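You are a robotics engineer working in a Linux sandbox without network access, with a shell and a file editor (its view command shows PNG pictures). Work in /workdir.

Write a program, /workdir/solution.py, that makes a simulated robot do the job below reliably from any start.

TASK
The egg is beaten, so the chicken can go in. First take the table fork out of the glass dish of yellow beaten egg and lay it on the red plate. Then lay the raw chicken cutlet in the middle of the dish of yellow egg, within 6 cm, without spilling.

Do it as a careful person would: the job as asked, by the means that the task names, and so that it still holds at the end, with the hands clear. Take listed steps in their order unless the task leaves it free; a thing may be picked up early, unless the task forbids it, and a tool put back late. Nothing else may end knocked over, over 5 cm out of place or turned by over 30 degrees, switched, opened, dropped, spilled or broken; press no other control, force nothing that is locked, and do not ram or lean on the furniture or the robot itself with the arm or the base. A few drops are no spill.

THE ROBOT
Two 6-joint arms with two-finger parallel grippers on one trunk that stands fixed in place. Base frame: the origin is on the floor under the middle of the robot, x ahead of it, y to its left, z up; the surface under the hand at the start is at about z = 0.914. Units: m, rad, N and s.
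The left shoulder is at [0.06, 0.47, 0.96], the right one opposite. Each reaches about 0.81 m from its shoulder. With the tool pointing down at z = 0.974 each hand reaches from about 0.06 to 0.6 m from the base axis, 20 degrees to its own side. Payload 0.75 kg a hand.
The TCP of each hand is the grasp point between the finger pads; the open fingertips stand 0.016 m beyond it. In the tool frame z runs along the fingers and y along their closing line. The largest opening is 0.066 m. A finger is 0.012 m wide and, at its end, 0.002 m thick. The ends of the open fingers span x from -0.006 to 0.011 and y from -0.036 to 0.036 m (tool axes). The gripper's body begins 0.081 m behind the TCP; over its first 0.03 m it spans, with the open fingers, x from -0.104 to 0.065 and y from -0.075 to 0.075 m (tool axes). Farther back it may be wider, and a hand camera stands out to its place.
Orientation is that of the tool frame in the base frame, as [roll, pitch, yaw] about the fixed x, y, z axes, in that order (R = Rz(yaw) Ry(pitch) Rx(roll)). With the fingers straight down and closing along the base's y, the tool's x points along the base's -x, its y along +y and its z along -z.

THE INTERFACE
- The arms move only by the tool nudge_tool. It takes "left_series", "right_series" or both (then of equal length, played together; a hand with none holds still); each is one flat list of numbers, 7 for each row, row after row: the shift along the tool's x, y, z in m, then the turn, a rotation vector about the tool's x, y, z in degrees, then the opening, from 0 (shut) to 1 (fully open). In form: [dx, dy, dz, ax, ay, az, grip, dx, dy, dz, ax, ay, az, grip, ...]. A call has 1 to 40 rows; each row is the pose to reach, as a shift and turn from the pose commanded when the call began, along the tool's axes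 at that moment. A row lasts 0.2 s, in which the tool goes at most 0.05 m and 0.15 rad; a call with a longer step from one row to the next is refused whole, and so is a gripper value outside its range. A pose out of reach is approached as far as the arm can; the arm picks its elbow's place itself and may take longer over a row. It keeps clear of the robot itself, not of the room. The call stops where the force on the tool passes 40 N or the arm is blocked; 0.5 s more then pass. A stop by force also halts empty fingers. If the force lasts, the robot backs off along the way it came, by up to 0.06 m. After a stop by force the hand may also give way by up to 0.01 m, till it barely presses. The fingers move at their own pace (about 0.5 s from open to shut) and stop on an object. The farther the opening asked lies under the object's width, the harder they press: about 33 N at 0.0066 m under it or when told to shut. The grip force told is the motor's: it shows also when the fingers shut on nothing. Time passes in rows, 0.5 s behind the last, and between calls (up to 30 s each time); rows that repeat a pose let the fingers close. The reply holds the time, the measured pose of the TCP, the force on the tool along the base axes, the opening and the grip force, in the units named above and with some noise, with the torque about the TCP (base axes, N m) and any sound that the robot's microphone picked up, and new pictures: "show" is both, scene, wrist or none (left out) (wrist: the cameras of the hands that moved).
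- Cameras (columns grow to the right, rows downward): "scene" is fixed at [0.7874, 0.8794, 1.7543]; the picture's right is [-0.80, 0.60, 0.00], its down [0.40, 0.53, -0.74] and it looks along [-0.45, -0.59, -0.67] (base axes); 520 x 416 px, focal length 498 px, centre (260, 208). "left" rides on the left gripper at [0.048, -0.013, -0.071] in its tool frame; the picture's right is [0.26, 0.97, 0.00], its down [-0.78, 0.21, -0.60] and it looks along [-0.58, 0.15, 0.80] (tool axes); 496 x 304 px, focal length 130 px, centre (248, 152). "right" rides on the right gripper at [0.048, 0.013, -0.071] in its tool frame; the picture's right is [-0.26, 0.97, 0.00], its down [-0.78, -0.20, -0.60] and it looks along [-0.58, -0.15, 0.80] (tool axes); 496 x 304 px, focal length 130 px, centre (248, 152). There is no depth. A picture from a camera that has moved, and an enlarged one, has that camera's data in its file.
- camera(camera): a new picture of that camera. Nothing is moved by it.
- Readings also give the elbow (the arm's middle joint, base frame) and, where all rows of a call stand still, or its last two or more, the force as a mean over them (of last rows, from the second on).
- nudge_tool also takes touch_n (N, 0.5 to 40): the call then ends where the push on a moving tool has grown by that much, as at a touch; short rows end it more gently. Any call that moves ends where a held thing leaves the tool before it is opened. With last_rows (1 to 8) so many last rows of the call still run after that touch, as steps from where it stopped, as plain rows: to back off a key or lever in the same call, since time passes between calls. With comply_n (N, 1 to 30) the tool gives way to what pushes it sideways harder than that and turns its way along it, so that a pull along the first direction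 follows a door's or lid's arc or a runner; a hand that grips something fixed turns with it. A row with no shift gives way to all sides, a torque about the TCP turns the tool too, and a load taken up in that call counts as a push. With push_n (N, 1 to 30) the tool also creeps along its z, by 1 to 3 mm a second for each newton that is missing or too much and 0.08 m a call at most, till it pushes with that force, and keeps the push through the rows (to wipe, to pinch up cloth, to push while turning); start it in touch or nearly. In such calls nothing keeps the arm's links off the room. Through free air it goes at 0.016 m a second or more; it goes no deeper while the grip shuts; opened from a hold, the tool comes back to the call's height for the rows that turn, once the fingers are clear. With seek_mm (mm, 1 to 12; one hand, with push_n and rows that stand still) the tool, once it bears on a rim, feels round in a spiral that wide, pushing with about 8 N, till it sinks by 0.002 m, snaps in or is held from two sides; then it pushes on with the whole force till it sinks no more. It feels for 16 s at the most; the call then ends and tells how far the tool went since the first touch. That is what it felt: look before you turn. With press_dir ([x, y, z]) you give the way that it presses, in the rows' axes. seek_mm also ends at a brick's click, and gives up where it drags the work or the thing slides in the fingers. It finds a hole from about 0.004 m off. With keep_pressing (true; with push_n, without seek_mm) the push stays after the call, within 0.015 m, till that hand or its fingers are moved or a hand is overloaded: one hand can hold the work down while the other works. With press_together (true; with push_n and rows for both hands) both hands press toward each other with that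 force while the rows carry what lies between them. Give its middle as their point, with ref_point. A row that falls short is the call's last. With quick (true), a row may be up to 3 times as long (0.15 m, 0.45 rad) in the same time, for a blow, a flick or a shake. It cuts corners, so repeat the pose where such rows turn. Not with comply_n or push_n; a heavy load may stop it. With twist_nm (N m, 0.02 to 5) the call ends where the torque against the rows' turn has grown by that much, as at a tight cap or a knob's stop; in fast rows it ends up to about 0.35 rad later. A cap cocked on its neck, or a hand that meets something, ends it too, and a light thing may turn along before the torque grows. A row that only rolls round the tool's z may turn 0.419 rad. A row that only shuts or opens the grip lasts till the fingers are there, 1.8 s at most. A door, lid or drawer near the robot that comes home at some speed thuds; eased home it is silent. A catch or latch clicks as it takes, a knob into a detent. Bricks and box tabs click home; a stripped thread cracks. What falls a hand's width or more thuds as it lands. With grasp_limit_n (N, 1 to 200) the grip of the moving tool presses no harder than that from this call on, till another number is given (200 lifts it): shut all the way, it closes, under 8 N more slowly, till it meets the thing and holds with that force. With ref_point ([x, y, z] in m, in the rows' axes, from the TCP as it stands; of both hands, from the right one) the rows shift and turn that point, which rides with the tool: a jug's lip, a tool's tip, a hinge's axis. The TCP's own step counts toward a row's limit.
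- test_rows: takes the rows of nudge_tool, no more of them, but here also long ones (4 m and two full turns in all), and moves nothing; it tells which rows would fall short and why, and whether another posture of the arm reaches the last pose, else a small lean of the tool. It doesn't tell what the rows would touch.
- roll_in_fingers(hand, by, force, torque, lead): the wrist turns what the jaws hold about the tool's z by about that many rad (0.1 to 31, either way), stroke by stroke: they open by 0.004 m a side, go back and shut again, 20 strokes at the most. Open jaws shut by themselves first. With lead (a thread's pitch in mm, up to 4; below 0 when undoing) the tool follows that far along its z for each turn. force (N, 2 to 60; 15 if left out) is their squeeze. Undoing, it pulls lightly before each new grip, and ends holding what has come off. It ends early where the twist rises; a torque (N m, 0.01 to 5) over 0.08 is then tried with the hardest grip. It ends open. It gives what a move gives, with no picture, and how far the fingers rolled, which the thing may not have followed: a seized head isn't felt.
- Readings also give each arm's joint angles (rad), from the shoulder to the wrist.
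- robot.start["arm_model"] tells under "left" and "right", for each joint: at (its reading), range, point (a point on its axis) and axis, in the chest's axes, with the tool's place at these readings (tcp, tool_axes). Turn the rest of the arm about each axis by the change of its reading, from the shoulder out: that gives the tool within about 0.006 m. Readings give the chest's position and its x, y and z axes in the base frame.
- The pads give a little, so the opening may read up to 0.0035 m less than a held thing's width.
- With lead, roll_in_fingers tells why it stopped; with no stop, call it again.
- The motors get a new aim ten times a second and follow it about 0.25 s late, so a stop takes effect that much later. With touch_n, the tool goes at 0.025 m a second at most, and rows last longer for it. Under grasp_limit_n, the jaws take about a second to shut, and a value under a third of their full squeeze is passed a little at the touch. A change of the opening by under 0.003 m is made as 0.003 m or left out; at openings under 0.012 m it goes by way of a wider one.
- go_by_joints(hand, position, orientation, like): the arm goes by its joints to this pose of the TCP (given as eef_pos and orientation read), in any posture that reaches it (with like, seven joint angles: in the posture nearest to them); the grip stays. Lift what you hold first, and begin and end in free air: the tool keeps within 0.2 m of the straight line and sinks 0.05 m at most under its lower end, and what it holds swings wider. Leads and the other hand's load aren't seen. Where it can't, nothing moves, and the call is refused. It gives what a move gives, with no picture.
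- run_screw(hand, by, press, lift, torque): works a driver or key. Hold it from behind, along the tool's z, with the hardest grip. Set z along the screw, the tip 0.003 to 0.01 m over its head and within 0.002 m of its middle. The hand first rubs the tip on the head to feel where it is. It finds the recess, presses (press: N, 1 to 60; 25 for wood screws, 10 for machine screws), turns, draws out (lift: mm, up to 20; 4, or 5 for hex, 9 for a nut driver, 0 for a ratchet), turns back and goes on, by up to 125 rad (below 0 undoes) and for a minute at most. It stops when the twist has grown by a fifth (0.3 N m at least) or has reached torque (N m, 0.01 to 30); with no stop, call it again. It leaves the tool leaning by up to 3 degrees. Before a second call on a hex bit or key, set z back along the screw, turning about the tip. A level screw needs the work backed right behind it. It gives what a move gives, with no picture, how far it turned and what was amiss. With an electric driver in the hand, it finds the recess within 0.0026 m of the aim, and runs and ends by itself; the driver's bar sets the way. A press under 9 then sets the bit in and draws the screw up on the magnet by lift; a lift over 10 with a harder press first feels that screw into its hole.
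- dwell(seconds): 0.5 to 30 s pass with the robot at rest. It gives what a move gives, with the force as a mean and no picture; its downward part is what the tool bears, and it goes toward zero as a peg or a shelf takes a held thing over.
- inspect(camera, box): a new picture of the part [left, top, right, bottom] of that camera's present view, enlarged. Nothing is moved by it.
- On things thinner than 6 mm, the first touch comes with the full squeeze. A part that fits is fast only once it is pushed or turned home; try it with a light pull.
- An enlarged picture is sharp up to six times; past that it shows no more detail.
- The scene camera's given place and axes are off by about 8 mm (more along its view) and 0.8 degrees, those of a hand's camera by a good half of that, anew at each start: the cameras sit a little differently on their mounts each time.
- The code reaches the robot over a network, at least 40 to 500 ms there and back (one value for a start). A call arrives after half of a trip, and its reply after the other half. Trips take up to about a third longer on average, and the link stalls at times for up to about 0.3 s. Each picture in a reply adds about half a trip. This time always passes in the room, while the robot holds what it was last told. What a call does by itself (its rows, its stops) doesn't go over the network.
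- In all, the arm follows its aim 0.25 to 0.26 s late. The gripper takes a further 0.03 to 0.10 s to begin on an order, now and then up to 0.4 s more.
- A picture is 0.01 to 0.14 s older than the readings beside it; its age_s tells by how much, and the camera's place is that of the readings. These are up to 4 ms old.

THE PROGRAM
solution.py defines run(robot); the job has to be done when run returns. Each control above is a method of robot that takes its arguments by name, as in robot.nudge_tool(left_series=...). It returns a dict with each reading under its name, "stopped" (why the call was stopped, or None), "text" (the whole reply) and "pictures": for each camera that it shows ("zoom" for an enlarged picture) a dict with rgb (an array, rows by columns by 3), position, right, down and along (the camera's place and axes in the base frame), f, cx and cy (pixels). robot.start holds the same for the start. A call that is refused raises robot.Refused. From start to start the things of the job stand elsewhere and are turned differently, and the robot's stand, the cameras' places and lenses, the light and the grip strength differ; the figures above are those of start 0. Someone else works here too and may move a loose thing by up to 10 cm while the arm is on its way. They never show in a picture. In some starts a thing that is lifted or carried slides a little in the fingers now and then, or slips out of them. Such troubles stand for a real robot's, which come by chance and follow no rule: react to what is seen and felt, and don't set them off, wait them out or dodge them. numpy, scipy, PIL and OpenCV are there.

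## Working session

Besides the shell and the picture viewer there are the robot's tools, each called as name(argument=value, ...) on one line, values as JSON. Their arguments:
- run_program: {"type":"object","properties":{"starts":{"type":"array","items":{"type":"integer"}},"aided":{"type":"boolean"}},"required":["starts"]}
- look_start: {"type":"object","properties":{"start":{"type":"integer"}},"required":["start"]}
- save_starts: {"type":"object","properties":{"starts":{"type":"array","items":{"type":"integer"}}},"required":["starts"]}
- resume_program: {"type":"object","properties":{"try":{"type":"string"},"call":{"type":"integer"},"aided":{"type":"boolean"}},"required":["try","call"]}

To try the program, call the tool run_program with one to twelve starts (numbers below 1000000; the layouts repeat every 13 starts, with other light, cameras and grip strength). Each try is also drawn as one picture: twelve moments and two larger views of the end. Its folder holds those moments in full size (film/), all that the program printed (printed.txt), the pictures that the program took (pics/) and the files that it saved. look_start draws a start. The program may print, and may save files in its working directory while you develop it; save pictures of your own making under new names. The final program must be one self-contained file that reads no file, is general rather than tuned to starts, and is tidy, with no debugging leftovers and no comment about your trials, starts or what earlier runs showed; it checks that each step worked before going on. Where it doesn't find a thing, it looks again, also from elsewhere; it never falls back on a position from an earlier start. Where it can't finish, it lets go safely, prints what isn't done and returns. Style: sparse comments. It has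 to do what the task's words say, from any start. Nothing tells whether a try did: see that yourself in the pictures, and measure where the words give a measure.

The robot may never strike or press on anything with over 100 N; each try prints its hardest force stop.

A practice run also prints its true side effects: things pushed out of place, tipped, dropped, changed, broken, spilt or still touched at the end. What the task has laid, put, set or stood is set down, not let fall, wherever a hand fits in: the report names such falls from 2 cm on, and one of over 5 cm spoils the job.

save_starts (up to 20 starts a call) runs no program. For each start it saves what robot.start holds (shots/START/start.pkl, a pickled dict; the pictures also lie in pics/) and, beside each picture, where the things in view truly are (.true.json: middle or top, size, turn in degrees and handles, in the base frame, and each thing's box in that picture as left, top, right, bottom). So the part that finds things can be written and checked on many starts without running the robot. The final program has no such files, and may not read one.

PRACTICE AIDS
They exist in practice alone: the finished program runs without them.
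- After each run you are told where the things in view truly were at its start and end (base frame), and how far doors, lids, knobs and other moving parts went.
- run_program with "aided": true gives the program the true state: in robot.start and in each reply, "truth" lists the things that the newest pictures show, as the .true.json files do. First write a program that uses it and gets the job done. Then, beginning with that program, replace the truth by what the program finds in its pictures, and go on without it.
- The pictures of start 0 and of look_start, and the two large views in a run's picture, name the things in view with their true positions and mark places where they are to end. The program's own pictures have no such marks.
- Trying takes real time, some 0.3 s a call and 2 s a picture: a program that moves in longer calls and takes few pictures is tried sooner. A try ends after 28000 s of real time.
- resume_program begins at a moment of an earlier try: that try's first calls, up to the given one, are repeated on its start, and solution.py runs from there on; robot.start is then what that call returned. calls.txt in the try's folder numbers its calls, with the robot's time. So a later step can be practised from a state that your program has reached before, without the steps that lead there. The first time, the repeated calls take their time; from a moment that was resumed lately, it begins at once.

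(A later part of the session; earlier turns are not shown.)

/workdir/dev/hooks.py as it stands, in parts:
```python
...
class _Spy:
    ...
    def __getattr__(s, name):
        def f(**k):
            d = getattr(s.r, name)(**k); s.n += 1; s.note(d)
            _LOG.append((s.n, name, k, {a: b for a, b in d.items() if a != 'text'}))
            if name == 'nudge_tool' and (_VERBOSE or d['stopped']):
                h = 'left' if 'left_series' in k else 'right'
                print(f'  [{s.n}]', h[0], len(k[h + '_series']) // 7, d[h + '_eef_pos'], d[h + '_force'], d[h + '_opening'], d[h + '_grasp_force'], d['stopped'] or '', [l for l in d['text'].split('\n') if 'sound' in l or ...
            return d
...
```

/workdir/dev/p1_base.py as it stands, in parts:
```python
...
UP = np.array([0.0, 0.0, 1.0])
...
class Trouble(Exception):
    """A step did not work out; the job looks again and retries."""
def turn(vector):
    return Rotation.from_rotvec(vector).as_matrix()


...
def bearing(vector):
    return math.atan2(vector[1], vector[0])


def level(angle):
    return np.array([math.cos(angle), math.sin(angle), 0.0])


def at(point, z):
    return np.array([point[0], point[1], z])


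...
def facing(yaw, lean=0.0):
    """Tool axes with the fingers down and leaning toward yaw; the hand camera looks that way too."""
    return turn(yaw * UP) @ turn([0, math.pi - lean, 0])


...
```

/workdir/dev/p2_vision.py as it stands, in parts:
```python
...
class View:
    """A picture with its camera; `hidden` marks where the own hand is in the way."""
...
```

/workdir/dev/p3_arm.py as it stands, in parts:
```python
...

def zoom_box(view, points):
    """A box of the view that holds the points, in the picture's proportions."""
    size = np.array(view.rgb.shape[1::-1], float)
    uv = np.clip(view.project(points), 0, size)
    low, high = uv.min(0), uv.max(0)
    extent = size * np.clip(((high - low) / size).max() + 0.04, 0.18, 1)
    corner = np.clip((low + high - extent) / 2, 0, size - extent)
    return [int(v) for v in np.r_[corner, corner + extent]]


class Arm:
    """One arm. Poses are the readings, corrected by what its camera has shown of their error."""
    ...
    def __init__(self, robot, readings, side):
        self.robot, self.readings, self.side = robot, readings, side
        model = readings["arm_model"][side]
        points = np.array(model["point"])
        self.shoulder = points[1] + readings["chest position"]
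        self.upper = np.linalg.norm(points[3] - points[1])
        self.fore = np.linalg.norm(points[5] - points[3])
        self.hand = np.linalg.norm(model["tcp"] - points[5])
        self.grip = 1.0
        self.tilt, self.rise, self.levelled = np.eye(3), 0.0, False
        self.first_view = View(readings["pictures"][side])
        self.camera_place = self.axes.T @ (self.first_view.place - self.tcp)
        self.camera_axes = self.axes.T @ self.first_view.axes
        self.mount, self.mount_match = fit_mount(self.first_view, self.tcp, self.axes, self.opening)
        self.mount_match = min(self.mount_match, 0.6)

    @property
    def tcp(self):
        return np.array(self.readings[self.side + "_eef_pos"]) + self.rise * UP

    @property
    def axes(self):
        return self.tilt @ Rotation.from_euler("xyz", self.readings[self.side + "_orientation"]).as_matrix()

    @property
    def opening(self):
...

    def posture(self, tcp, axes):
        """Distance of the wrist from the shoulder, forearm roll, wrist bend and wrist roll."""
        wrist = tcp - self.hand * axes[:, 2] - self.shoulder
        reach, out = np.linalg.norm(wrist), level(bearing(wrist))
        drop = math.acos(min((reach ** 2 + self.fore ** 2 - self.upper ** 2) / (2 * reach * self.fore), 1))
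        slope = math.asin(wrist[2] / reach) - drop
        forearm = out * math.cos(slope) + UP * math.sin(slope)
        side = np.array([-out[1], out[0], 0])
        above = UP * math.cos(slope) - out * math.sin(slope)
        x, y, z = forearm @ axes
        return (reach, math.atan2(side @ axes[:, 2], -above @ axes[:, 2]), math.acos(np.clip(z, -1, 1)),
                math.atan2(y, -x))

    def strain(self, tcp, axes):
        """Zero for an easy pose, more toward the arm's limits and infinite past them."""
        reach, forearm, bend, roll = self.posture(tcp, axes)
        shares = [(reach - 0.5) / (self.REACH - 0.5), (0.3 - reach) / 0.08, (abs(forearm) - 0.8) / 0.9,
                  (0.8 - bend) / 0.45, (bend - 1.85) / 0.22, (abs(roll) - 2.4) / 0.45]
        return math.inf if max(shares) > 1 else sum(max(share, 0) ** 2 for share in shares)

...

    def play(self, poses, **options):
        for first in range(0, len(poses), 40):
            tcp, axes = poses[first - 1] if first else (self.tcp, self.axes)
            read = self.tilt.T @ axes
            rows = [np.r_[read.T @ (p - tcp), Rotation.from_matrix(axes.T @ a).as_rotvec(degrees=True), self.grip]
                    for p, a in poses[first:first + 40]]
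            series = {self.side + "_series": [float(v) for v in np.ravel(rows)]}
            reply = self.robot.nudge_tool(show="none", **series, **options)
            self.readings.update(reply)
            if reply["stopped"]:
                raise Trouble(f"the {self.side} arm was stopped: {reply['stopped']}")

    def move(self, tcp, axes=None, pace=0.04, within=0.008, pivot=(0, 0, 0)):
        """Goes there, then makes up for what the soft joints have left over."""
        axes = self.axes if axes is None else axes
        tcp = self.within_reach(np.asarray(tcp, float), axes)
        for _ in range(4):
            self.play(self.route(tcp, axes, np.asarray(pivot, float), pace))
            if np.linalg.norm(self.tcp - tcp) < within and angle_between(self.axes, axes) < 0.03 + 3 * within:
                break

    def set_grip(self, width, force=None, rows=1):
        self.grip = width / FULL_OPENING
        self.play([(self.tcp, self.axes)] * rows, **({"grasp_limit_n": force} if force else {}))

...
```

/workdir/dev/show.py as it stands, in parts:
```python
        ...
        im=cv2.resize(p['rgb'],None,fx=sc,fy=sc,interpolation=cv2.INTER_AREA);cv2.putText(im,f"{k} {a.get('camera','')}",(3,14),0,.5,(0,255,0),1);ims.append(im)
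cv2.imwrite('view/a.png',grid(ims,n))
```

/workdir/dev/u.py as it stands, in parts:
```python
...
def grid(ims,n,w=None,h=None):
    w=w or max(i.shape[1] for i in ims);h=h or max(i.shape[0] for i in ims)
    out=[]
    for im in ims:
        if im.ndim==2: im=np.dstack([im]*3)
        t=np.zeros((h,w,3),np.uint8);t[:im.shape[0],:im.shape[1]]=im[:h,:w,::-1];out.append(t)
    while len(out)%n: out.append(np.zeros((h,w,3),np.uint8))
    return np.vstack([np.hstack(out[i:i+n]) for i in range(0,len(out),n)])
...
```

run_program(starts=[7,2,4], aided=true)

```text
start 7: the program ran to its end; ended at 94 s after 73 calls; force stops 0; side effects: board is still touched; picture: runs/005_start7/film.png
truly, at the start (base frame, m): table fork middle [0.354, 0.284, 0.963], turned 49.0 degrees; red side plate middle [0.539, -0.006, 0.928], turned 97.0 degrees; chicken cutlet middle [0.357, 0.05, 0.921]; egg pie dish middle [0.442, 0.319, 0.94], turned 83.0 degrees; nozzle cap middle [0.395, 0.66, 1.041], turned -80.0 degrees; oil squeeze bottle middle [0.336, 0.652, 1.0], turned -80.0 degrees; vinegar squeeze bottle middle [0.395, 0.66, 0.972], turned -80.0 degrees; cayenne jar lid middle [0.559, 0.616, 1.014], turned -38.0 degrees; cayenne pepper jar middle [0.559, 0.616, 0.966], turned -38.0 degrees; lid middle [0.354, 0.726, 1.109], turned -90.0 degrees; olive oil bottle middle [0.354, 0.726, 1.015], turned -90.0 degrees
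truly, at the end (base frame, m): table fork middle [0.354, 0.284, 0.963], turned 49.0 degrees; red side plate middle [0.539, -0.006, 0.928], turned 97.0 degrees; chicken cutlet middle [0.357, 0.05, 0.921]; egg pie dish middle [0.442, 0.319, 0.94], turned 83.0 degrees; cornstarch pie dish middle [0.781, 0.106, 0.936], turned -90.0 degrees; kitchen tongs middle [0.82, -0.372, 1.012], turned -90.0 degrees; upper sheet pan middle [0.91, -0.257, 0.993], turned -90.0 degrees; lower sheet pan middle [0.91, -0.257, 0.986], turned -90.0 degrees; small glass bowl middle [0.85, 0.4, 0.933], turned -90.0 degrees; walnut chopping board middle [0.922, -0.4, 0.943], turned -89.0 degrees; kitchen towel middle [1.038, 0.156, 0.925], its own corners [[0.944, 0.27, 0.917], [0.94, 0.254, 0.923], [0.936, 0.253, 0.929], [0.959, 0.268, 0.934]], 27% lying open; mustard jar lid middle [1.014, 0.396, 0.92], turned -90.0 degrees; mustard jar middle [1.063, 0.317, 0.963], turned -128.0 degrees; cayenne jar lid middle [0.559, 0.616, 1.014], turned -38.0 degrees; cayenne pepper jar middle [0.559, 0.616, 0.966], turned -38.0 degrees
truly, parts that move: kitchen tongs arm turns from 0 (shut) to 7 (open) degrees: -0 at the start, -0 to -0 on the way, -0 at the end

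start 2: the program ran to its end; ended at 103 s after 73 calls; force stops 0; side effects: none; picture: runs/005_start2/film.png
truly, at the start (base frame, m): table fork middle [0.399, 0.265, 0.963], turned 146.0 degrees; red side plate middle [0.496, -0.026, 0.928], turned -143.0 degrees; chicken cutlet middle [0.357, 0.05, 0.921]; egg pie dish middle [0.353, 0.347, 0.94], turned -180.0 degrees; nozzle cap middle [0.336, 0.652, 1.096], turned -80.0 degrees; oil squeeze bottle middle [0.336, 0.652, 1.0], turned -80.0 degrees; nozzle cap middle [0.395, 0.66, 1.041], turned -80.0 degrees; vinegar squeeze bottle middle [0.395, 0.66, 0.972], turned -80.0 degrees; lid middle [0.354, 0.726, 1.109], turned -90.0 degrees
truly, at the end (base frame, m): table fork middle [0.399, 0.265, 0.963], turned 146.0 degrees; red side plate middle [0.496, -0.026, 0.928], turned -143.0 degrees; chicken cutlet middle [0.357, 0.05, 0.921]; egg pie dish middle [0.353, 0.347, 0.94], turned -180.0 degrees; cornstarch pie dish middle [0.781, 0.106, 0.936], turned -90.0 degrees; kitchen tongs middle [0.82, -0.372, 1.012], turned -90.0 degrees; kitchen tongs arm middle [0.845, -0.365, 1.012], turned to -0.0 degrees (shut 0.0, open 7.0); upper sheet pan middle [0.91, -0.257, 0.993], turned -90.0 degrees; lower sheet pan middle [0.91, -0.257, 0.986], turned -90.0 degrees; small glass bowl middle [0.85, 0.4, 0.933], turned -90.0 degrees; walnut chopping board middle [0.922, -0.4, 0.943], turned -89.0 degrees; kitchen towel middle [1.038, 0.156, 0.925], its own corners [[0.944, 0.27, 0.917], [0.94, 0.254, 0.923], [0.936, 0.253, 0.929], [0.959, 0.268, 0.934]], 27% lying open; mustard jar lid middle [1.014, 0.396, 0.92], turned -90.0 degrees; mustard jar middle [1.063, 0.317, 0.963], turned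 -128.0 degrees
truly, parts that move: kitchen tongs arm turns from 0 (shut) to 7 (open) degrees: -0 at the start, -0 to -0 on the way, -0 at the end

start 4: the program ran to its end; ended at 87 s after 73 calls; force stops 0; side effects: none; picture: runs/005_start4/film.png
truly, at the start (base frame, m): table fork middle [0.303, 0.27, 0.963], turned -10.0 degrees; red side plate middle [0.53, -0.151, 0.928], turned 95.0 degrees; chicken cutlet middle [0.357, 0.0, 0.921]; egg pie dish middle [0.378, 0.213, 0.94], turned 23.0 degrees
truly, at the end (base frame, m): table fork middle [0.303, 0.27, 0.963], turned -10.0 degrees; red side plate middle [0.53, -0.151, 0.928], turned 95.0 degrees; chicken cutlet middle [0.357, 0.0, 0.921]; egg pie dish middle [0.378, 0.213, 0.94], turned 23.0 degrees; cornstarch pie dish middle [0.781, 0.056, 0.936], turned -90.0 degrees; small glass bowl middle [0.85, 0.35, 0.933], turned -90.0 degrees; upper sheet pan middle [0.91, -0.307, 0.993], turned -90.0 degrees; lower sheet pan middle [0.91, -0.307, 0.986], turned -90.0 degrees; kitchen tongs middle [0.82, -0.422, 1.012], turned -90.0 degrees; kitchen tongs arm middle [0.845, -0.415, 1.012], turned to -0.0 degrees (shut 0.0, open 7.0); walnut chopping board middle [0.922, -0.45, 0.943], turned -89.0 degrees; mustard jar lid middle [1.014, 0.346, 0.92], turned -90.0 degrees; kitchen towel middle [1.038, 0.106, 0.925], its own corners [[0.944, 0.22, 0.917], [0.94, 0.204, 0.923], [0.936, 0.203, 0.929], [0.959, 0.218, 0.934]], 27% lying open; cayenne pepper jar middle [0.559, 0.566, 0.966], turned -38.0 degrees; cayenne jar lid middle [0.559, 0.566, 1.014], turned -38.0 degrees; mustard jar middle [1.063, 0.267, 0.963], turned -128.0 degrees
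truly, parts that move: utensil unit top drawer slides from 0 (shut) to 460 (open) mm: 0 at the start, 0 to 0 on the way, 0 at the end; kitchen tongs arm turns from 0 (shut) to 7 (open) degrees: -0 at the start, -0 to -0 on the way, -0 at the end
```

```bash
cd /workdir; cat > dev/fr.py <<'E'
import sys;sys.path.insert(0,'dev')
from u import *
J6=[0,1,3,4,5,6]
def fk(m,q):
    R=np.eye(3);t=np.zeros(3);ax=[];pt=[]
    for j,qq in zip(J6,q):
        a=R@np.array(m['axis'][j]);a/=np.linalg.norm(a);p=R@np.array(m['point'][j])+t;ax.append(a);pt.append(p)
        Q=Ro.from_rotvec(a*(qq-m['at'][j])).as_matrix();R=Q@R;t=Q@(t-p)+p
    p=R@np.array(m['tcp'])+t;A=R@np.array(m['tool_axes']).T
    J=np.array([np.r_[np.cross(a,p-o),a] for a,o in zip(ax,pt)]).T
    return p+[0,0,.96],A,J
def ik(m,q,p,R):
    for _ in range(8):
        p0,R0,J=fk(m,q);q=q+np.linalg.solve(J,np.r_[p-p0,Ro.from_matrix(R@R0.T).as_rotvec()])
    return q
import matplotlib;matplotlib.use('Agg');import matplotlib.pyplot as plt
fig,axs=plt.subplots(4,6,figsize=(18,10));row=0
for run in ['005_start7','005_start2']:
  M,out=pickle.load(open(f'runs/{run}/fr.pkl','rb'))
  for h in ['left','right']:
    E=[];T=[];W=[]
    for cmd,d,w in out:
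        q=np.array(d[h+'_joint angles'])[J6];p,R,J=fk(M[h],q)
        qc=q+ik(M[h],q,*cmd[h])-ik(M[h],q,np.array(d[h+'_eef_pos']),Ro.from_euler('xyz',d[h+'_orientation']).as_matrix())
        E.append(qc-q);T.append(-J.T@np.r_[d[h+'_force'],d[h+'_moment']]);W.append(w)
    E=np.array(E);T=np.array(T)
    for j in range(6): axs[row,j].scatter(E[:,j],T[:,j],c=np.arange(len(E)),s=np.array(W)*4+10);axs[row,j].grid();axs[row,j].set_title(f'{run} {h} {j}')
    row+=1
    print(h,[ (np.array(d[h+'_eef_pos'])-c[h][0]).round(3)[2] for c,d,w in out[1::12]],[round(np.linalg.norm(d[h+'_force'])) for c,d,w in out[1::12]],out[-1][1][h+'_eef_pos'],np.abs(p-d[h+'_eef_pos']).max())
plt.tight_layout();plt.savefig('view/a.png',dpi=80)
E
python3 dev/fr.py
```

```text
Traceback (most recent call last):
  File "/workdir/dev/fr.py", line 16, in <module>
    import matplotlib;matplotlib.use('Agg');import matplotlib.pyplot as plt
    ^^^^^^^^^^^^^^^^^
ModuleNotFoundError: No module named 'matplotlib'
```

```bash
cd /workdir; cat >> dev/u.py <<'E'
def scatter(x,y,title,w=260,h=200,c=None):
    im=np.full((h,w,3),255,np.uint8);mx=np.abs(x).max()*1.1;my=np.abs(y).max()*1.1
    cv2.line(im,(w//2,0),(w//2,h),(200,200,200));cv2.line(im,(0,h//2),(w,h//2),(200,200,200));cv2.rectangle(im,(0,0),(w-1,h-1),(0,0,0))
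    for i,(a,b) in enumerate(zip(x,y)):
        t=i/len(x) if c is None else c[i]
        cv2.circle(im,(int(w/2+a/mx*w/2),int(h/2-b/my*h/2)),2,(int(255*t),0,int(255*(1-t))),-1)
    cv2.putText(im,f'{title} x{mx:.3f} y{my:.2f}',(3,12),0,.4,(0,0,0));return im
E
python3 - <<'E'
s=open('dev/fr.py').read()
s=s.replace("import matplotlib;matplotlib.use('Agg');import matplotlib.pyplot as plt\nfig,axs=plt.subplots(4,6,figsize=(18,10));row=0","ims=[];row=0")
s=s.replace("axs[row,j].scatter(E[:,j],T[:,j],c=np.arange(len(E)),s=np.array(W)*4+10);axs[row,j].grid();axs[row,j].set_title(f'{run} {h} {j}')","ims.append(scatter(E[:,j],T[:,j],f'{run[-1]} {h[0]} {j}'))")
s=s.replace("plt.tight_layout();plt.savefig('view/a.png',dpi=80)","cv2.imwrite('view/a.png',grid(ims,6))")
open('dev/fr.py','w').write(s)
E
python3 dev/fr.py
```

```text
left [np.float64(-0.053), np.float64(-0.048), np.float64(-0.048), np.float64(-0.052), np.float64(-0.054), np.float64(-0.052)] [18, 19, 21, 27, 29, 35] [0.6889, 0.2055, 0.993] 0.0006469612252558987
right [np.float64(-0.076), np.float64(-0.072), np.float64(-0.072), np.float64(-0.071), np.float64(-0.067), np.float64(-0.067)] [17, 18, 20, 25, 25, 29] [0.6872, -0.2021, 0.9927] 0.0010997312124956249
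left [np.float64(-0.002), np.float64(0.001), np.float64(0.001), np.float64(-0.002), np.float64(-0.009), np.float64(-0.006)] [17, 19, 20, 26, 26, 30] [0.6845, 0.2129, 1.0218] 0.00019934590579617772
right [np.float64(-0.014), np.float64(-0.017), np.float64(-0.019), np.float64(-0.024), np.float64(-0.021), np.float64(-0.02)] [9, 19, 22, 28, 15, 36] [0.6855, -0.2105, 1.034] 0.00046720947289125014
```

View /workdir/view/a.png

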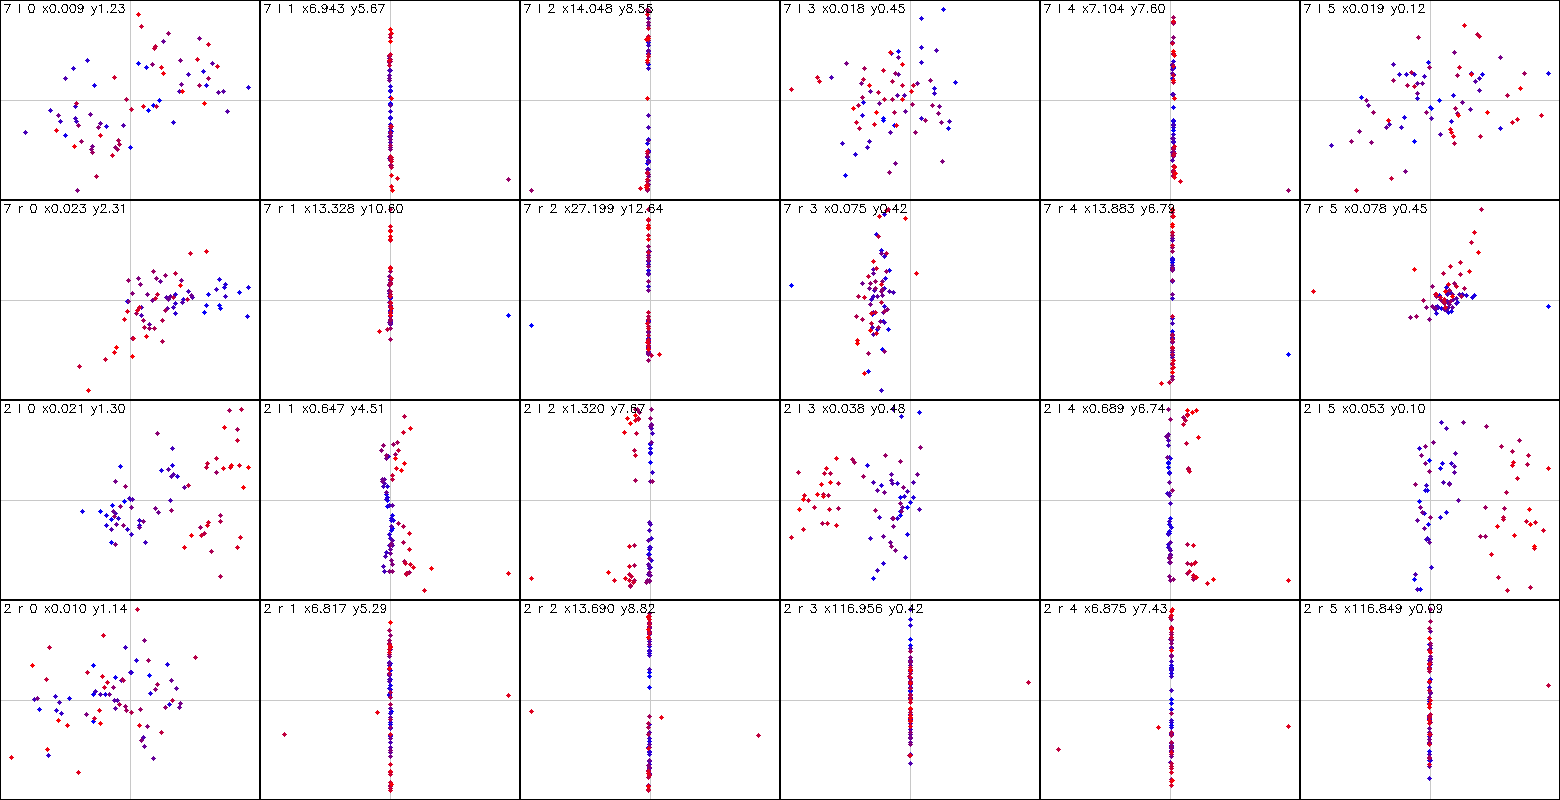

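```bash
cd /workdir; python3 - <<'E'
import sys;sys.path.insert(0,'dev')
from u import *
M,out=pickle.load(open('runs/005_start7/fr.pkl','rb'))
for cmd,d,w in out[:6]:
    print(d['time_s'],d['stopped'],[(cmd[h][0],np.array(d[h+'_eef_pos'])-cmd[h][0]) for h in cmd],d['left_joint angles'])
print([ (i,d['stopped']) for i,(c,d,w) in enumerate(out) if d['stopped']])
for cmd,d,w in out[25:38]:
    h='left';print(w,(np.array(d[h+'_eef_pos'])-cmd[h][0]+[0,0,.045])*1000,d[h+'_force'],d[h+'_moment'],d['left_joint angles'])
print(out[0][1].keys())
E
```

```text
1.4 None [(array([0.34  , 0.3208, 1.2121]), array([-0.0019,  0.0011, -0.0495])), (array([ 0.2848, -0.0542,  1.2105]), array([-0.0023, -0.0038, -0.0691]))] [0.49, -0.087, 0.0, 1.323, -0.002, 1.915, 0.487]
4.2 None [(array([0.3363, 0.3532, 1.15  ]), array([ 0.0027, -0.0014, -0.0532])), (array([ 0.3363, -0.3532,  1.15  ]), array([ 0.0038,  0.0007, -0.0758]))] [0.398, -0.171, 0.0, 1.639, 0.003, 1.689, 0.002]
6.1 None [(array([0.3363, 0.3532, 1.15  ]), array([ 0.0026, -0.0012, -0.0536])), (array([ 0.3363, -0.3532,  1.15  ]), array([ 0.0035, -0.0003, -0.0762]))] [0.398, -0.173, 0.0, 1.642, 0.003, 1.686, -0.002]
9.9 None [(array([0.3363, 0.3532, 1.15  ]), array([ 0.0022, -0.0011, -0.0537])), (array([ 0.3363, -0.3532,  1.15  ]), array([ 0.003 , -0.0006, -0.0764]))] [0.398, -0.175, 0.0, 1.644, 0.002, 1.686, -0.002]
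11.0 None [(array([0.3366, 0.3712, 1.1358]), array([ 0.0025, -0.0026, -0.0528])), (array([ 0.3429, -0.3568,  1.152 ]), array([-0.0009, -0.0026, -0.0727]))] [0.384, -0.195, 0.0, 1.71, -0.052, 1.641, -0.03]
11.8 None [(array([0.3355, 0.3561, 1.148 ]), array([ 0.0001,  0.0013, -0.0556])), (array([ 0.3348, -0.3556,  1.1525]), array([ 0.0053,  0.0002, -0.076 ]))] [0.391, -0.195, 0.0, 1.679, -0.007, 1.663, -0.012]
[]
0 [-1.6305  3.9092 -2.9   ] [-18.9, 7.6, -5.8] [0.06, 0.42, -0.03] [0.393, 0.374, 0.0, 1.225, 0.002, 1.381, -0.007]
5 [-0.5305  3.5092 -2.9   ] [-15.9, 6.9, -4.2] [0.13, 0.41, -0.03] [0.393, 0.375, 0.0, 1.223, 0.002, 1.377, -0.007]
15 [ 0.1695  2.8092 -2.4   ] [-11.8, 5.9, -1.4] [0.05, 0.29, 0.0] [0.394, 0.375, 0.0, 1.22, 0.002, 1.377, -0.007]
0 [  3.0917   0.6374 -18.5876] [23.0, -10.2, 5.7] [0.04, 0.4, -0.03] [0.442, 0.372, 0.0, 1.26, -0.038, 1.335, 0.098]
0 [-0.5604 -1.0392 -4.818 ] [-20.2, 8.1, -9.3] [-0.09, -0.43, 0.02] [0.412, 0.374, 0.0, 1.244, -0.005, 1.351, 0.031]
0 [ 2.2885 -0.0961 -4.0717] [11.2, -3.3, 6.6] [0.09, 0.46, 0.02] [0.41, 0.374, 0.0, 1.258, -0.009, 1.333, 0.002]
0 [  1.5802  -1.899  -17.6539] [21.6, -9.3, 4.4] [0.31, 0.34, 0.01] [0.389, 0.356, 0.0, 1.353, 0.003, 1.23, -0.066]
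0 [-0.6616  1.3907 -3.8299] [-20.0, 9.0, -8.1] [-0.19, -0.26, -0.01] [0.407, 0.393, 0.0, 1.211, -0.007, 1.375, -0.002]
0 [ 0.4015 -1.9371 -7.9342] [13.6, -6.1, 6.9] [0.26, 0.36, 0.0] [0.387, 0.396, 0.0, 1.234, 0.023, 1.342, -0.04]
0 [ -0.0366  -1.6053 -17.3497] [21.0, -9.6, 4.1] [0.13, 0.39, -0.07] [0.375, 0.361, 0.0, 1.344, 0.028, 1.227, 0.019]
0 [-1.8162  1.606  -3.9741] [-19.0, 9.5, -7.4] [-0.25, -0.27, 0.07] [0.396, 0.361, 0.0, 1.248, 0.007, 1.356, 0.007]
0 [-2.1337  1.4088 -3.1858] [-19.0, 9.4, -7.4] [-0.24, -0.33, -0.08] [0.414, 0.389, 0.0, 1.206, -0.019, 1.389, 0.016]
0 [-4.0366  0.151  -6.9   ] [-24.7, 8.3, -7.1] [0.27, 0.37, 0.09] [0.403, 0.583, 0.0, 0.946, -0.003, 1.19, 0.009]
dict_keys(['stopped', 'time_s', 'left_eef_pos', 'left_orientation', 'left_force', 'left_moment', 'left_opening', 'left_grasp_force', 'left_joint angles', 'left_elbow', 'right_eef_pos', 'right_orientation', 'right_force', 'right_moment', 'right_opening', 'right_grasp_force', 'right_joint angles', 'right_elbow', 'right hand out of reach, approached as far as the arm can', "left joints allow a turn about the tool's z of", "right joints allow a turn about the tool's z of", 'chest position', 'chest axes', 'truth'])
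```

```bash
cd /workdir; python3 - <<'E'
s=open('dev/fr.py').read()
s=s[:s.index('ims=[];row=0')]+'''ims=[]
for run in ['005_start7','005_start2','005_start4']:
  M,out=pickle.load(open(f'runs/{run}/fr.pkl','rb'))
  for h in ['left','right']:
    off=np.array(out[3][1][h+'_eef_pos'])-out[3][0][h][0]+[-.001,0,.008]
    out2=out[1:49]
    Q=np.array([np.array(d[h+'_joint angles'])[J6] for c,d,w in out2]);Js=[fk(M[h],q)[2] for q in Q]
    dx=np.array([np.r_[c[h][0]-d[h+'_eef_pos'],Ro.from_matrix(c[h][1]@Ro.from_euler('xyz',d[h+'_orientation']).as_matrix().T).as_rotvec()] for c,d,w in out2])
    T=[]
    for J,(c,d,w) in zip(Js,out2):
        Jw=J[:3].copy();t=-(J[:3].T@d[h+'_force']+J[3:].T@d[h+'_moment']);t[3:]=-(J[3:].T@d[h+'_moment'])[3:];T.append(t)
    T=np.array(T);dq=np.diff(Q,axis=0,prepend=Q[:1])
    f=lambda x:np.array([np.linalg.solve(J,e+np.r_[x[:3],0,0,0]) for J,e in zip(Js,dx)])
    r=least_squares(lambda x:(f(x)[:,:3]-T[:,:3]*x[3:6]-x[6:9]).ravel(),np.r_[off,np.zeros(6)],loss='soft_l1',f_scale=.003);E=f(r.x)
    print(run,h,r.x,r.fun.reshape(-1,3).std(0))
    if run!='005_start4':
      for j in [0,1,2,4]: ims.append(scatter(E[:,j],T[:,j],f'E-T {h[0]} {j}'))
      for j in [1,2]: ims.append(scatter(np.clip(dq[:,j],-.05,.05),E[:,j],f'dq-E {h[0]} {j}'))
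cv2.imwrite('view/a.png',grid(ims,6))
'''
open('dev/fr.py','w').write(s)
E
python3 dev/fr.py
```

```text
005_start7 left [ 0.0021 -0.0002 -0.0525  0.0049 -0.006   0.0018 -0.0013 -0.006   0.0019] [0.0035 0.0129 0.0062]
005_start7 right [ 0.0042 -0.0083 -0.0818  0.0025 -0.0044  0.0019 -0.0146 -0.0052  0.027 ] [0.0031 0.0134 0.0063]
005_start2 left [-0.0046 -0.0024 -0.0245  0.009  -0.0023  0.0002  0.012  -0.0406  0.1266] [0.0043 0.0198 0.0396]
005_start2 right [ 0.0017  0.0021 -0.0233  0.0017 -0.0042  0.002   0.0024 -0.0051  0.0094] [0.0031 0.0126 0.0073]
005_start4 left [ 0.0048  0.0015 -0.0444  0.0077 -0.0071  0.0021 -0.0013  0.0034 -0.0246] [0.0028 0.0135 0.0064]
005_start4 right [ 0.0035 -0.0024 -0.0379  0.0081 -0.0065  0.0021 -0.0012  0.0077 -0.0325] [0.0034 0.0124 0.006 ]
```

View /workdir/view/a.png

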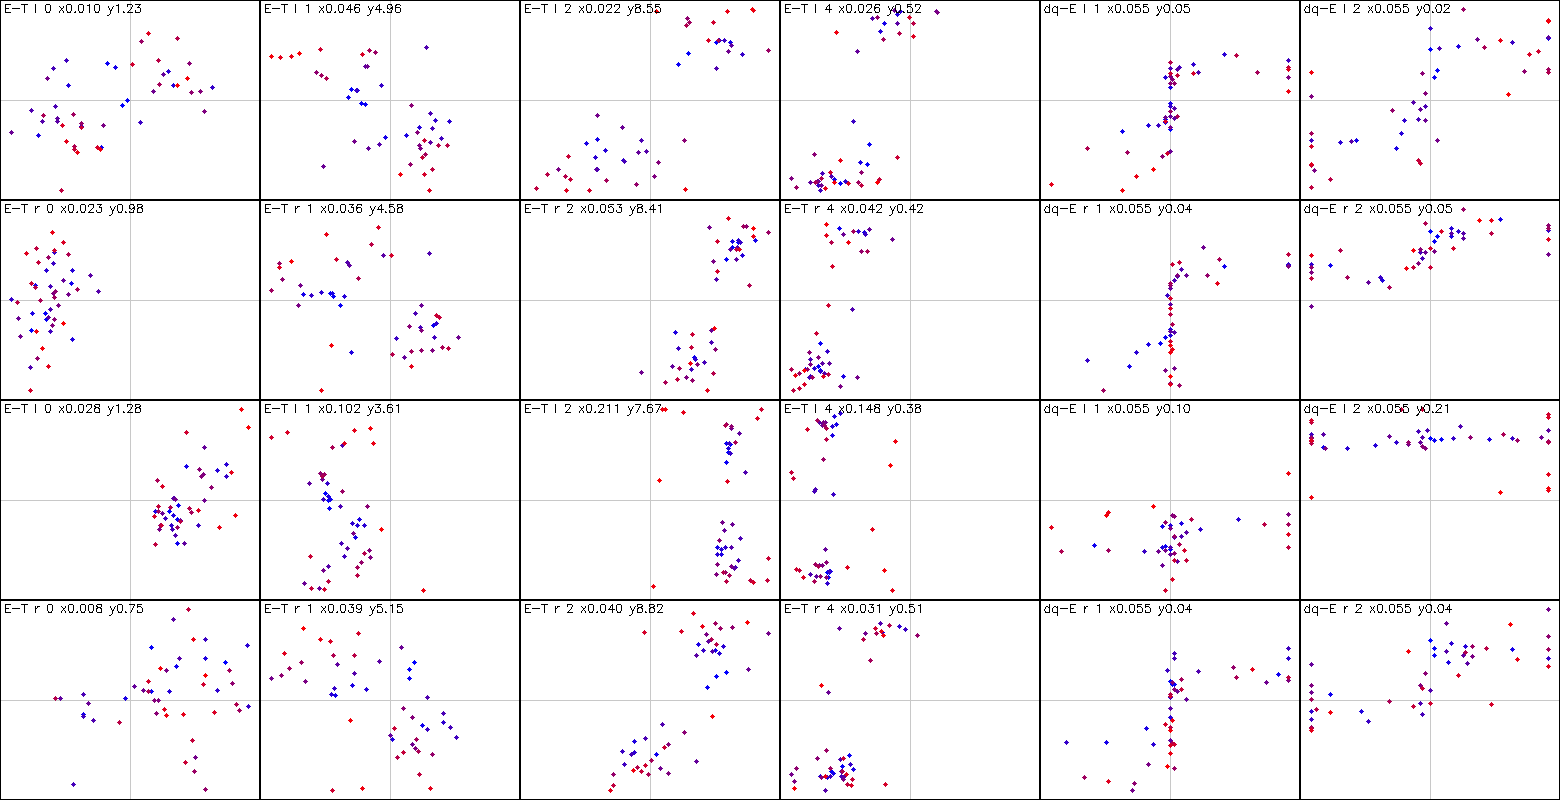

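```bash
cd /workdir; python3 - <<'E'
s=open('dev/p3_arm.py').read()
a=s.index('    def posture(');b=s.index('    def strain(')
s=s[:a]+'''    def links(self, tcp, axes):
        """The wrist's place from the shoulder, the forearm's direction and the elbow's axis."""
        wrist = tcp - self.hand * axes[:, 2] - self.shoulder
        reach, out = np.linalg.norm(wrist), level(bearing(wrist))
        drop = math.acos(min((reach ** 2 + self.fore ** 2 - self.upper ** 2) / (2 * reach * self.fore), 0.995))
        slope = math.asin(wrist[2] / reach) - drop
        return wrist, out * math.cos(slope) + UP * math.sin(slope), np.array([-out[1], out[0], 0])

    def posture(self, tcp, axes):
        """Distance of the wrist from the shoulder, forearm roll, wrist bend and wrist roll."""
        wrist, forearm, side = self.links(tcp, axes)
        x, y, z = forearm @ axes
        across = side @ axes[:, 2]
        below = forearm[2] * (side[1] * axes[0, 2] - side[0] * axes[1, 2]) - math.hypot(*forearm[:2]) * axes[2, 2]
        return np.linalg.norm(wrist), math.atan2(across, below), math.acos(np.clip(z, -1, 1)), math.atan2(y, -x)

    def jacobian(self, tcp, axes):
        wrist, forearm, side = self.links(tcp, axes)
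        bend = np.cross(forearm, axes[:, 2])
        spins = np.array([UP, side, side, forearm, bend / np.linalg.norm(bend), axes[:, 2]])
        places = self.shoulder + np.array([0 * wrist, 0 * wrist, wrist - self.fore * forearm, wrist, wrist, wrist])
        return np.hstack([np.cross(spins, tcp - places), spins]).T

    def joint_steps(self, start, end):
        change = np.r_[end[0] - start[0], Rotation.from_matrix(end[1] @ start[1].T).as_rotvec()]
        return np.linalg.solve(self.jacobian(*start), change)

'''+s[b:]
a=s.index('    def play(');b=s.index('    def move(')
s=s[:a]+'''    def send(self, aims, **options):
        tcp, axes = self.aim
        rows = [np.r_[axes.T @ (p - tcp), Rotation.from_matrix(axes.T @ a).as_rotvec(degrees=True), self.grip]
                for p, a in aims]
        series = {self.side + "_series": [float(v) for v in np.ravel(rows)]}
        reply = self.robot.nudge_tool(show="none", **series, **options)
        self.readings.update(reply)
        fell_short = any("out of reach" in key for key in reply)
        self.aim = self.read_pose() if reply["stopped"] or fell_short else aims[-1]
        if reply["stopped"]:
            raise Trouble(f"the {self.side} arm was stopped: {reply['stopped']}")

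    def play(self, poses, **options):
        """Follows the poses, aiming each joint ahead by the lag that friction gives it."""
        start = last = self.read_pose()
        lead = self.joint_steps(last, self.aim)
        aims, run = [self.aim], np.zeros(6)
        for tcp, axes in poses:
            pose = tcp - self.rise * UP, self.tilt.T @ axes
            step = self.joint_steps(last, pose)
            run = np.where(run * step > 0, run + step, step)
            wanted = np.where(run > 0, self.lag[1], self.lag[0])
            lead = np.where(np.abs(run) > 0.002, wanted, lead)
            ahead = self.jacobian(*pose) @ lead
            aims += between(aims[-1], (pose[0] + ahead[:3], turn(ahead[3:]) @ pose[1]))
            last = pose
        for first in range(1, len(aims), 40):
            self.send(aims[first:first + 40], **options)
        found = self.joint_steps(self.read_pose(), self.aim)
        moved = np.abs(run) > np.abs(found - lead) + 0.002
        for way in (0, 1):
            self.lag[way] += 0.7 * moved * ((run > 0) == way) * (np.clip(found, -0.06, 0.06) - self.lag[way])
        if _VERBOSE: print('   err',((self.tcp-poses[-1][0])*1000).round(1),'run',run.round(3),'found',found.round(3))

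'''+s[b:]
s=s.replace('''        self.play([(self.tcp, self.axes)] * rows, **(''','''        self.send([self.aim] * rows, **(''')
s=s.replace('''        self.first_view = View(''','''        self.aim = self.read_pose()
        self.lag = np.array([[-0.004, -0.024, -0.012, -0.005, -0.012, -0.005], [0.004, 0.014, 0.008, 0.005, 0.002, 0.005]])
        self.first_view = View(''')
a=s.index('    @property\n    def tcp');b=s.index('    @property\n    def opening')
s=s[:a]+'''    def read_pose(self):
        angles = self.readings[self.side + "_orientation"]
        return np.array(self.readings[self.side + "_eef_pos"]), Rotation.from_euler("xyz", angles).as_matrix()

    @property
    def tcp(self):
        return self.read_pose()[0] + self.rise * UP

    @property
    def axes(self):
        return self.tilt @ self.read_pose()[1]

'''+s[b:]
s=s.replace('''def zoom_box(''','''def between(start, end):
    """Poses from start to end, close enough together for one row each."""
    rotation = Rotation.from_matrix(end[1] @ start[1].T).as_rotvec()
    count = math.ceil(max(np.linalg.norm(end[0] - start[0]) / 0.049, np.linalg.norm(rotation) / 0.148, 0.1))
    return [(start[0] + (end[0] - start[0]) * k / count, turn(rotation * k / count) @ start[1])
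            for k in range(1, count + 1)]


def zoom_box(''')
open('dev/p3_arm.py','w').write(s)
s=open('dev/hooks.py').read()
open('dev/hooks.py','w').write(s)
E
cat > dev/exp2.py <<'E'
def run(robot):
    global _VERBOSE;_VERBOSE=True
    rd=dict(robot.start);rng=np.random.default_rng(1)
    A={h:Arm(robot,rd,h) for h in ('left','right')}
    a=A['right'];a.move([.25,-.45,1.15],facing(0),within=.05)
    a=A['left']
    for r,z,lean in [(.3,1.1,0),(.45,1.06,0),(.6,1.03,25)]:
        p,R=at(a.shoulder+level(-.8)*r,z),facing(-.8,math.radians(lean))
        a.move(p,R,within=1)
        for i in range(7):
            s=[.02,.005,.01][i%3]
            a.move(p+rng.uniform(-s,s,3),turn(rng.uniform(-2*s,2*s,3))@R,within=1,pace=.015)
        print(a.lag)
E
sed -i "s/if name == 'nudge_tool' and (_VERBOSE or d\['stopped'\])/if name == 'nudge_tool' and (_VERBOSE==2 or d['stopped'])/" dev/hooks.py
cat dev/p1_base.py dev/p2_vision.py dev/p3_arm.py dev/exp2.py dev/hooks.py > solution.py
```

```text
(no output)
```

run_program(starts=[4])

```text
start 4: the program ran to its end; ended at 31 s after 25 calls; force stops 0; side effects: none; picture: runs/006_start4/film.png
truly, at the start (base frame, m): table fork middle [0.303, 0.27, 0.963], turned -10.0 degrees; red side plate middle [0.53, -0.151, 0.928], turned 95.0 degrees; chicken cutlet middle [0.357, 0.0, 0.921]; egg pie dish middle [0.378, 0.213, 0.94], turned 23.0 degrees
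truly, at the end (base frame, m): table fork middle [0.303, 0.27, 0.963], turned -10.0 degrees; red side plate middle [0.53, -0.151, 0.928], turned 95.0 degrees; chicken cutlet middle [0.357, 0.0, 0.921]; egg pie dish middle [0.378, 0.213, 0.94], turned 23.0 degrees; cornstarch pie dish middle [0.781, 0.056, 0.936], turned -90.0 degrees
0.002]
   err [1.6 2.  0.5] run [-0.037  0.024 -0.036  0.008  0.027 -0.039] found [-0.012  0.016 -0.014  0.009  0.007 -0.008]
   err [-0.6 -0.6  0.2] run [-0.009 -0.08   0.096 -0.038 -0.041 -0.02 ] found [-0.006 -0.014  0.002 -0.001  0.001 -0.011]
[[-0.0075 -0.0149 -0.0132 -0.0008 -0.0001 -0.0099]
 [-0.0029  0.0152  0.0027  0.0092  0.0065  0.0013]]
   err [-1.5  0.1 -0.5] run [ 0.027  0.563 -0.538  0.031  0.04   0.052] found [-0.001  0.016 -0.016  0.011  0.004 -0.002]
   err [-0.1 -1.7  0.2] run [-0.007  0.048 -0.121  0.001  0.069 -0.032] found [-0.001  0.009 -0.004  0.002 -0.002 -0.002]
   err [ 0.7 -2.  -5.3] run [ 0.011 -0.077  0.16  -0.    -0.086  0.027] found [ 0.    -0.03   0.008  0.002 -0.002  0.005]
   err [-0.4 -2.4 -1.5] run [-0.016  0.031 -0.082 -0.01   0.06  -0.006] found [-0.003  0.006 -0.004  0.     0.002 -0.004]
   err [-0.7 -1.1  0.8] run [-0.015  0.03  -0.047 -0.006  0.027 -0.003] found [-0.003  0.006 -0.001  0.001 -0.001 -0.   ]
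   err [-0.6 -2.  -0.7] run [ 0.035 -0.076  0.13   0.021 -0.081  0.022] found [ 0.006 -0.036  0.019  0.004 -0.012  0.004]
   err [0.3 1.  0.3] run [ 0.032  0.02  -0.028 -0.036 -0.01   0.006] found [ 0.003  0.01  -0.007 -0.002 -0.006  0.002]
   err [-1.7  0.4 -0.9] run [ 0.039 -0.019  0.015 -0.014  0.017  0.076] found [ 0.005 -0.03   0.008  0.001 -0.     0.009]
[[-0.0032 -0.0309 -0.0052  0.     -0.0066 -0.0038]
 [ 0.0044  0.0091  0.0106  0.0062 -0.0003  0.007 ]]
   err [-1.2  0.4 -1.1] run [-0.058  0.268 -0.259  0.027 -0.453 -0.071] found [-0.001  0.005  0.     0.004 -0.019 -0.001]
   err [ 0.   1.9 -2. ] run [ 0.003  0.04  -0.107 -0.021  0.031  0.017] found [ 0.001  0.009 -0.011  0.004 -0.     0.001]
   err [ 2.5 -1.2 -3.2] run [-0.005 -0.039  0.106  0.017 -0.058 -0.019] found [-0.005 -0.043  0.021  0.008 -0.014 -0.006]
   err [ 1.7  1.6 -0.9] run [-0.01  -0.05   0.074  0.011 -0.003 -0.01 ] found [-0.008 -0.036  0.008  0.008 -0.004 -0.008]
   err [ 2.3  2.1 -2.4] run [ 0.039  0.07  -0.17  -0.039  0.087  0.061] found [-0.002  0.01  -0.019  0.005  0.009  0.003]
   err [ 0.7 -0.5 -1.4] run [-0.038 -0.026  0.089  0.038 -0.067 -0.059] found [-0.008 -0.037  0.005  0.011 -0.004 -0.009]
   err [0.8 1.3 0.4] run [-0.006  0.028 -0.057 -0.002  0.046 -0.   ] found [-0.009  0.015 -0.024  0.008  0.013 -0.006]
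   err [1.7 0.9 0.5] run [ 0.027 -0.084  0.112 -0.018 -0.037  0.043] found [-0.004 -0.04   0.015  0.009 -0.012 -0.007]
[[-0.0087 -0.0392 -0.0218  0.0078 -0.0101 -0.0082]
 [-0.003   0.0131  0.0124  0.01    0.0108 -0.0044]]
```

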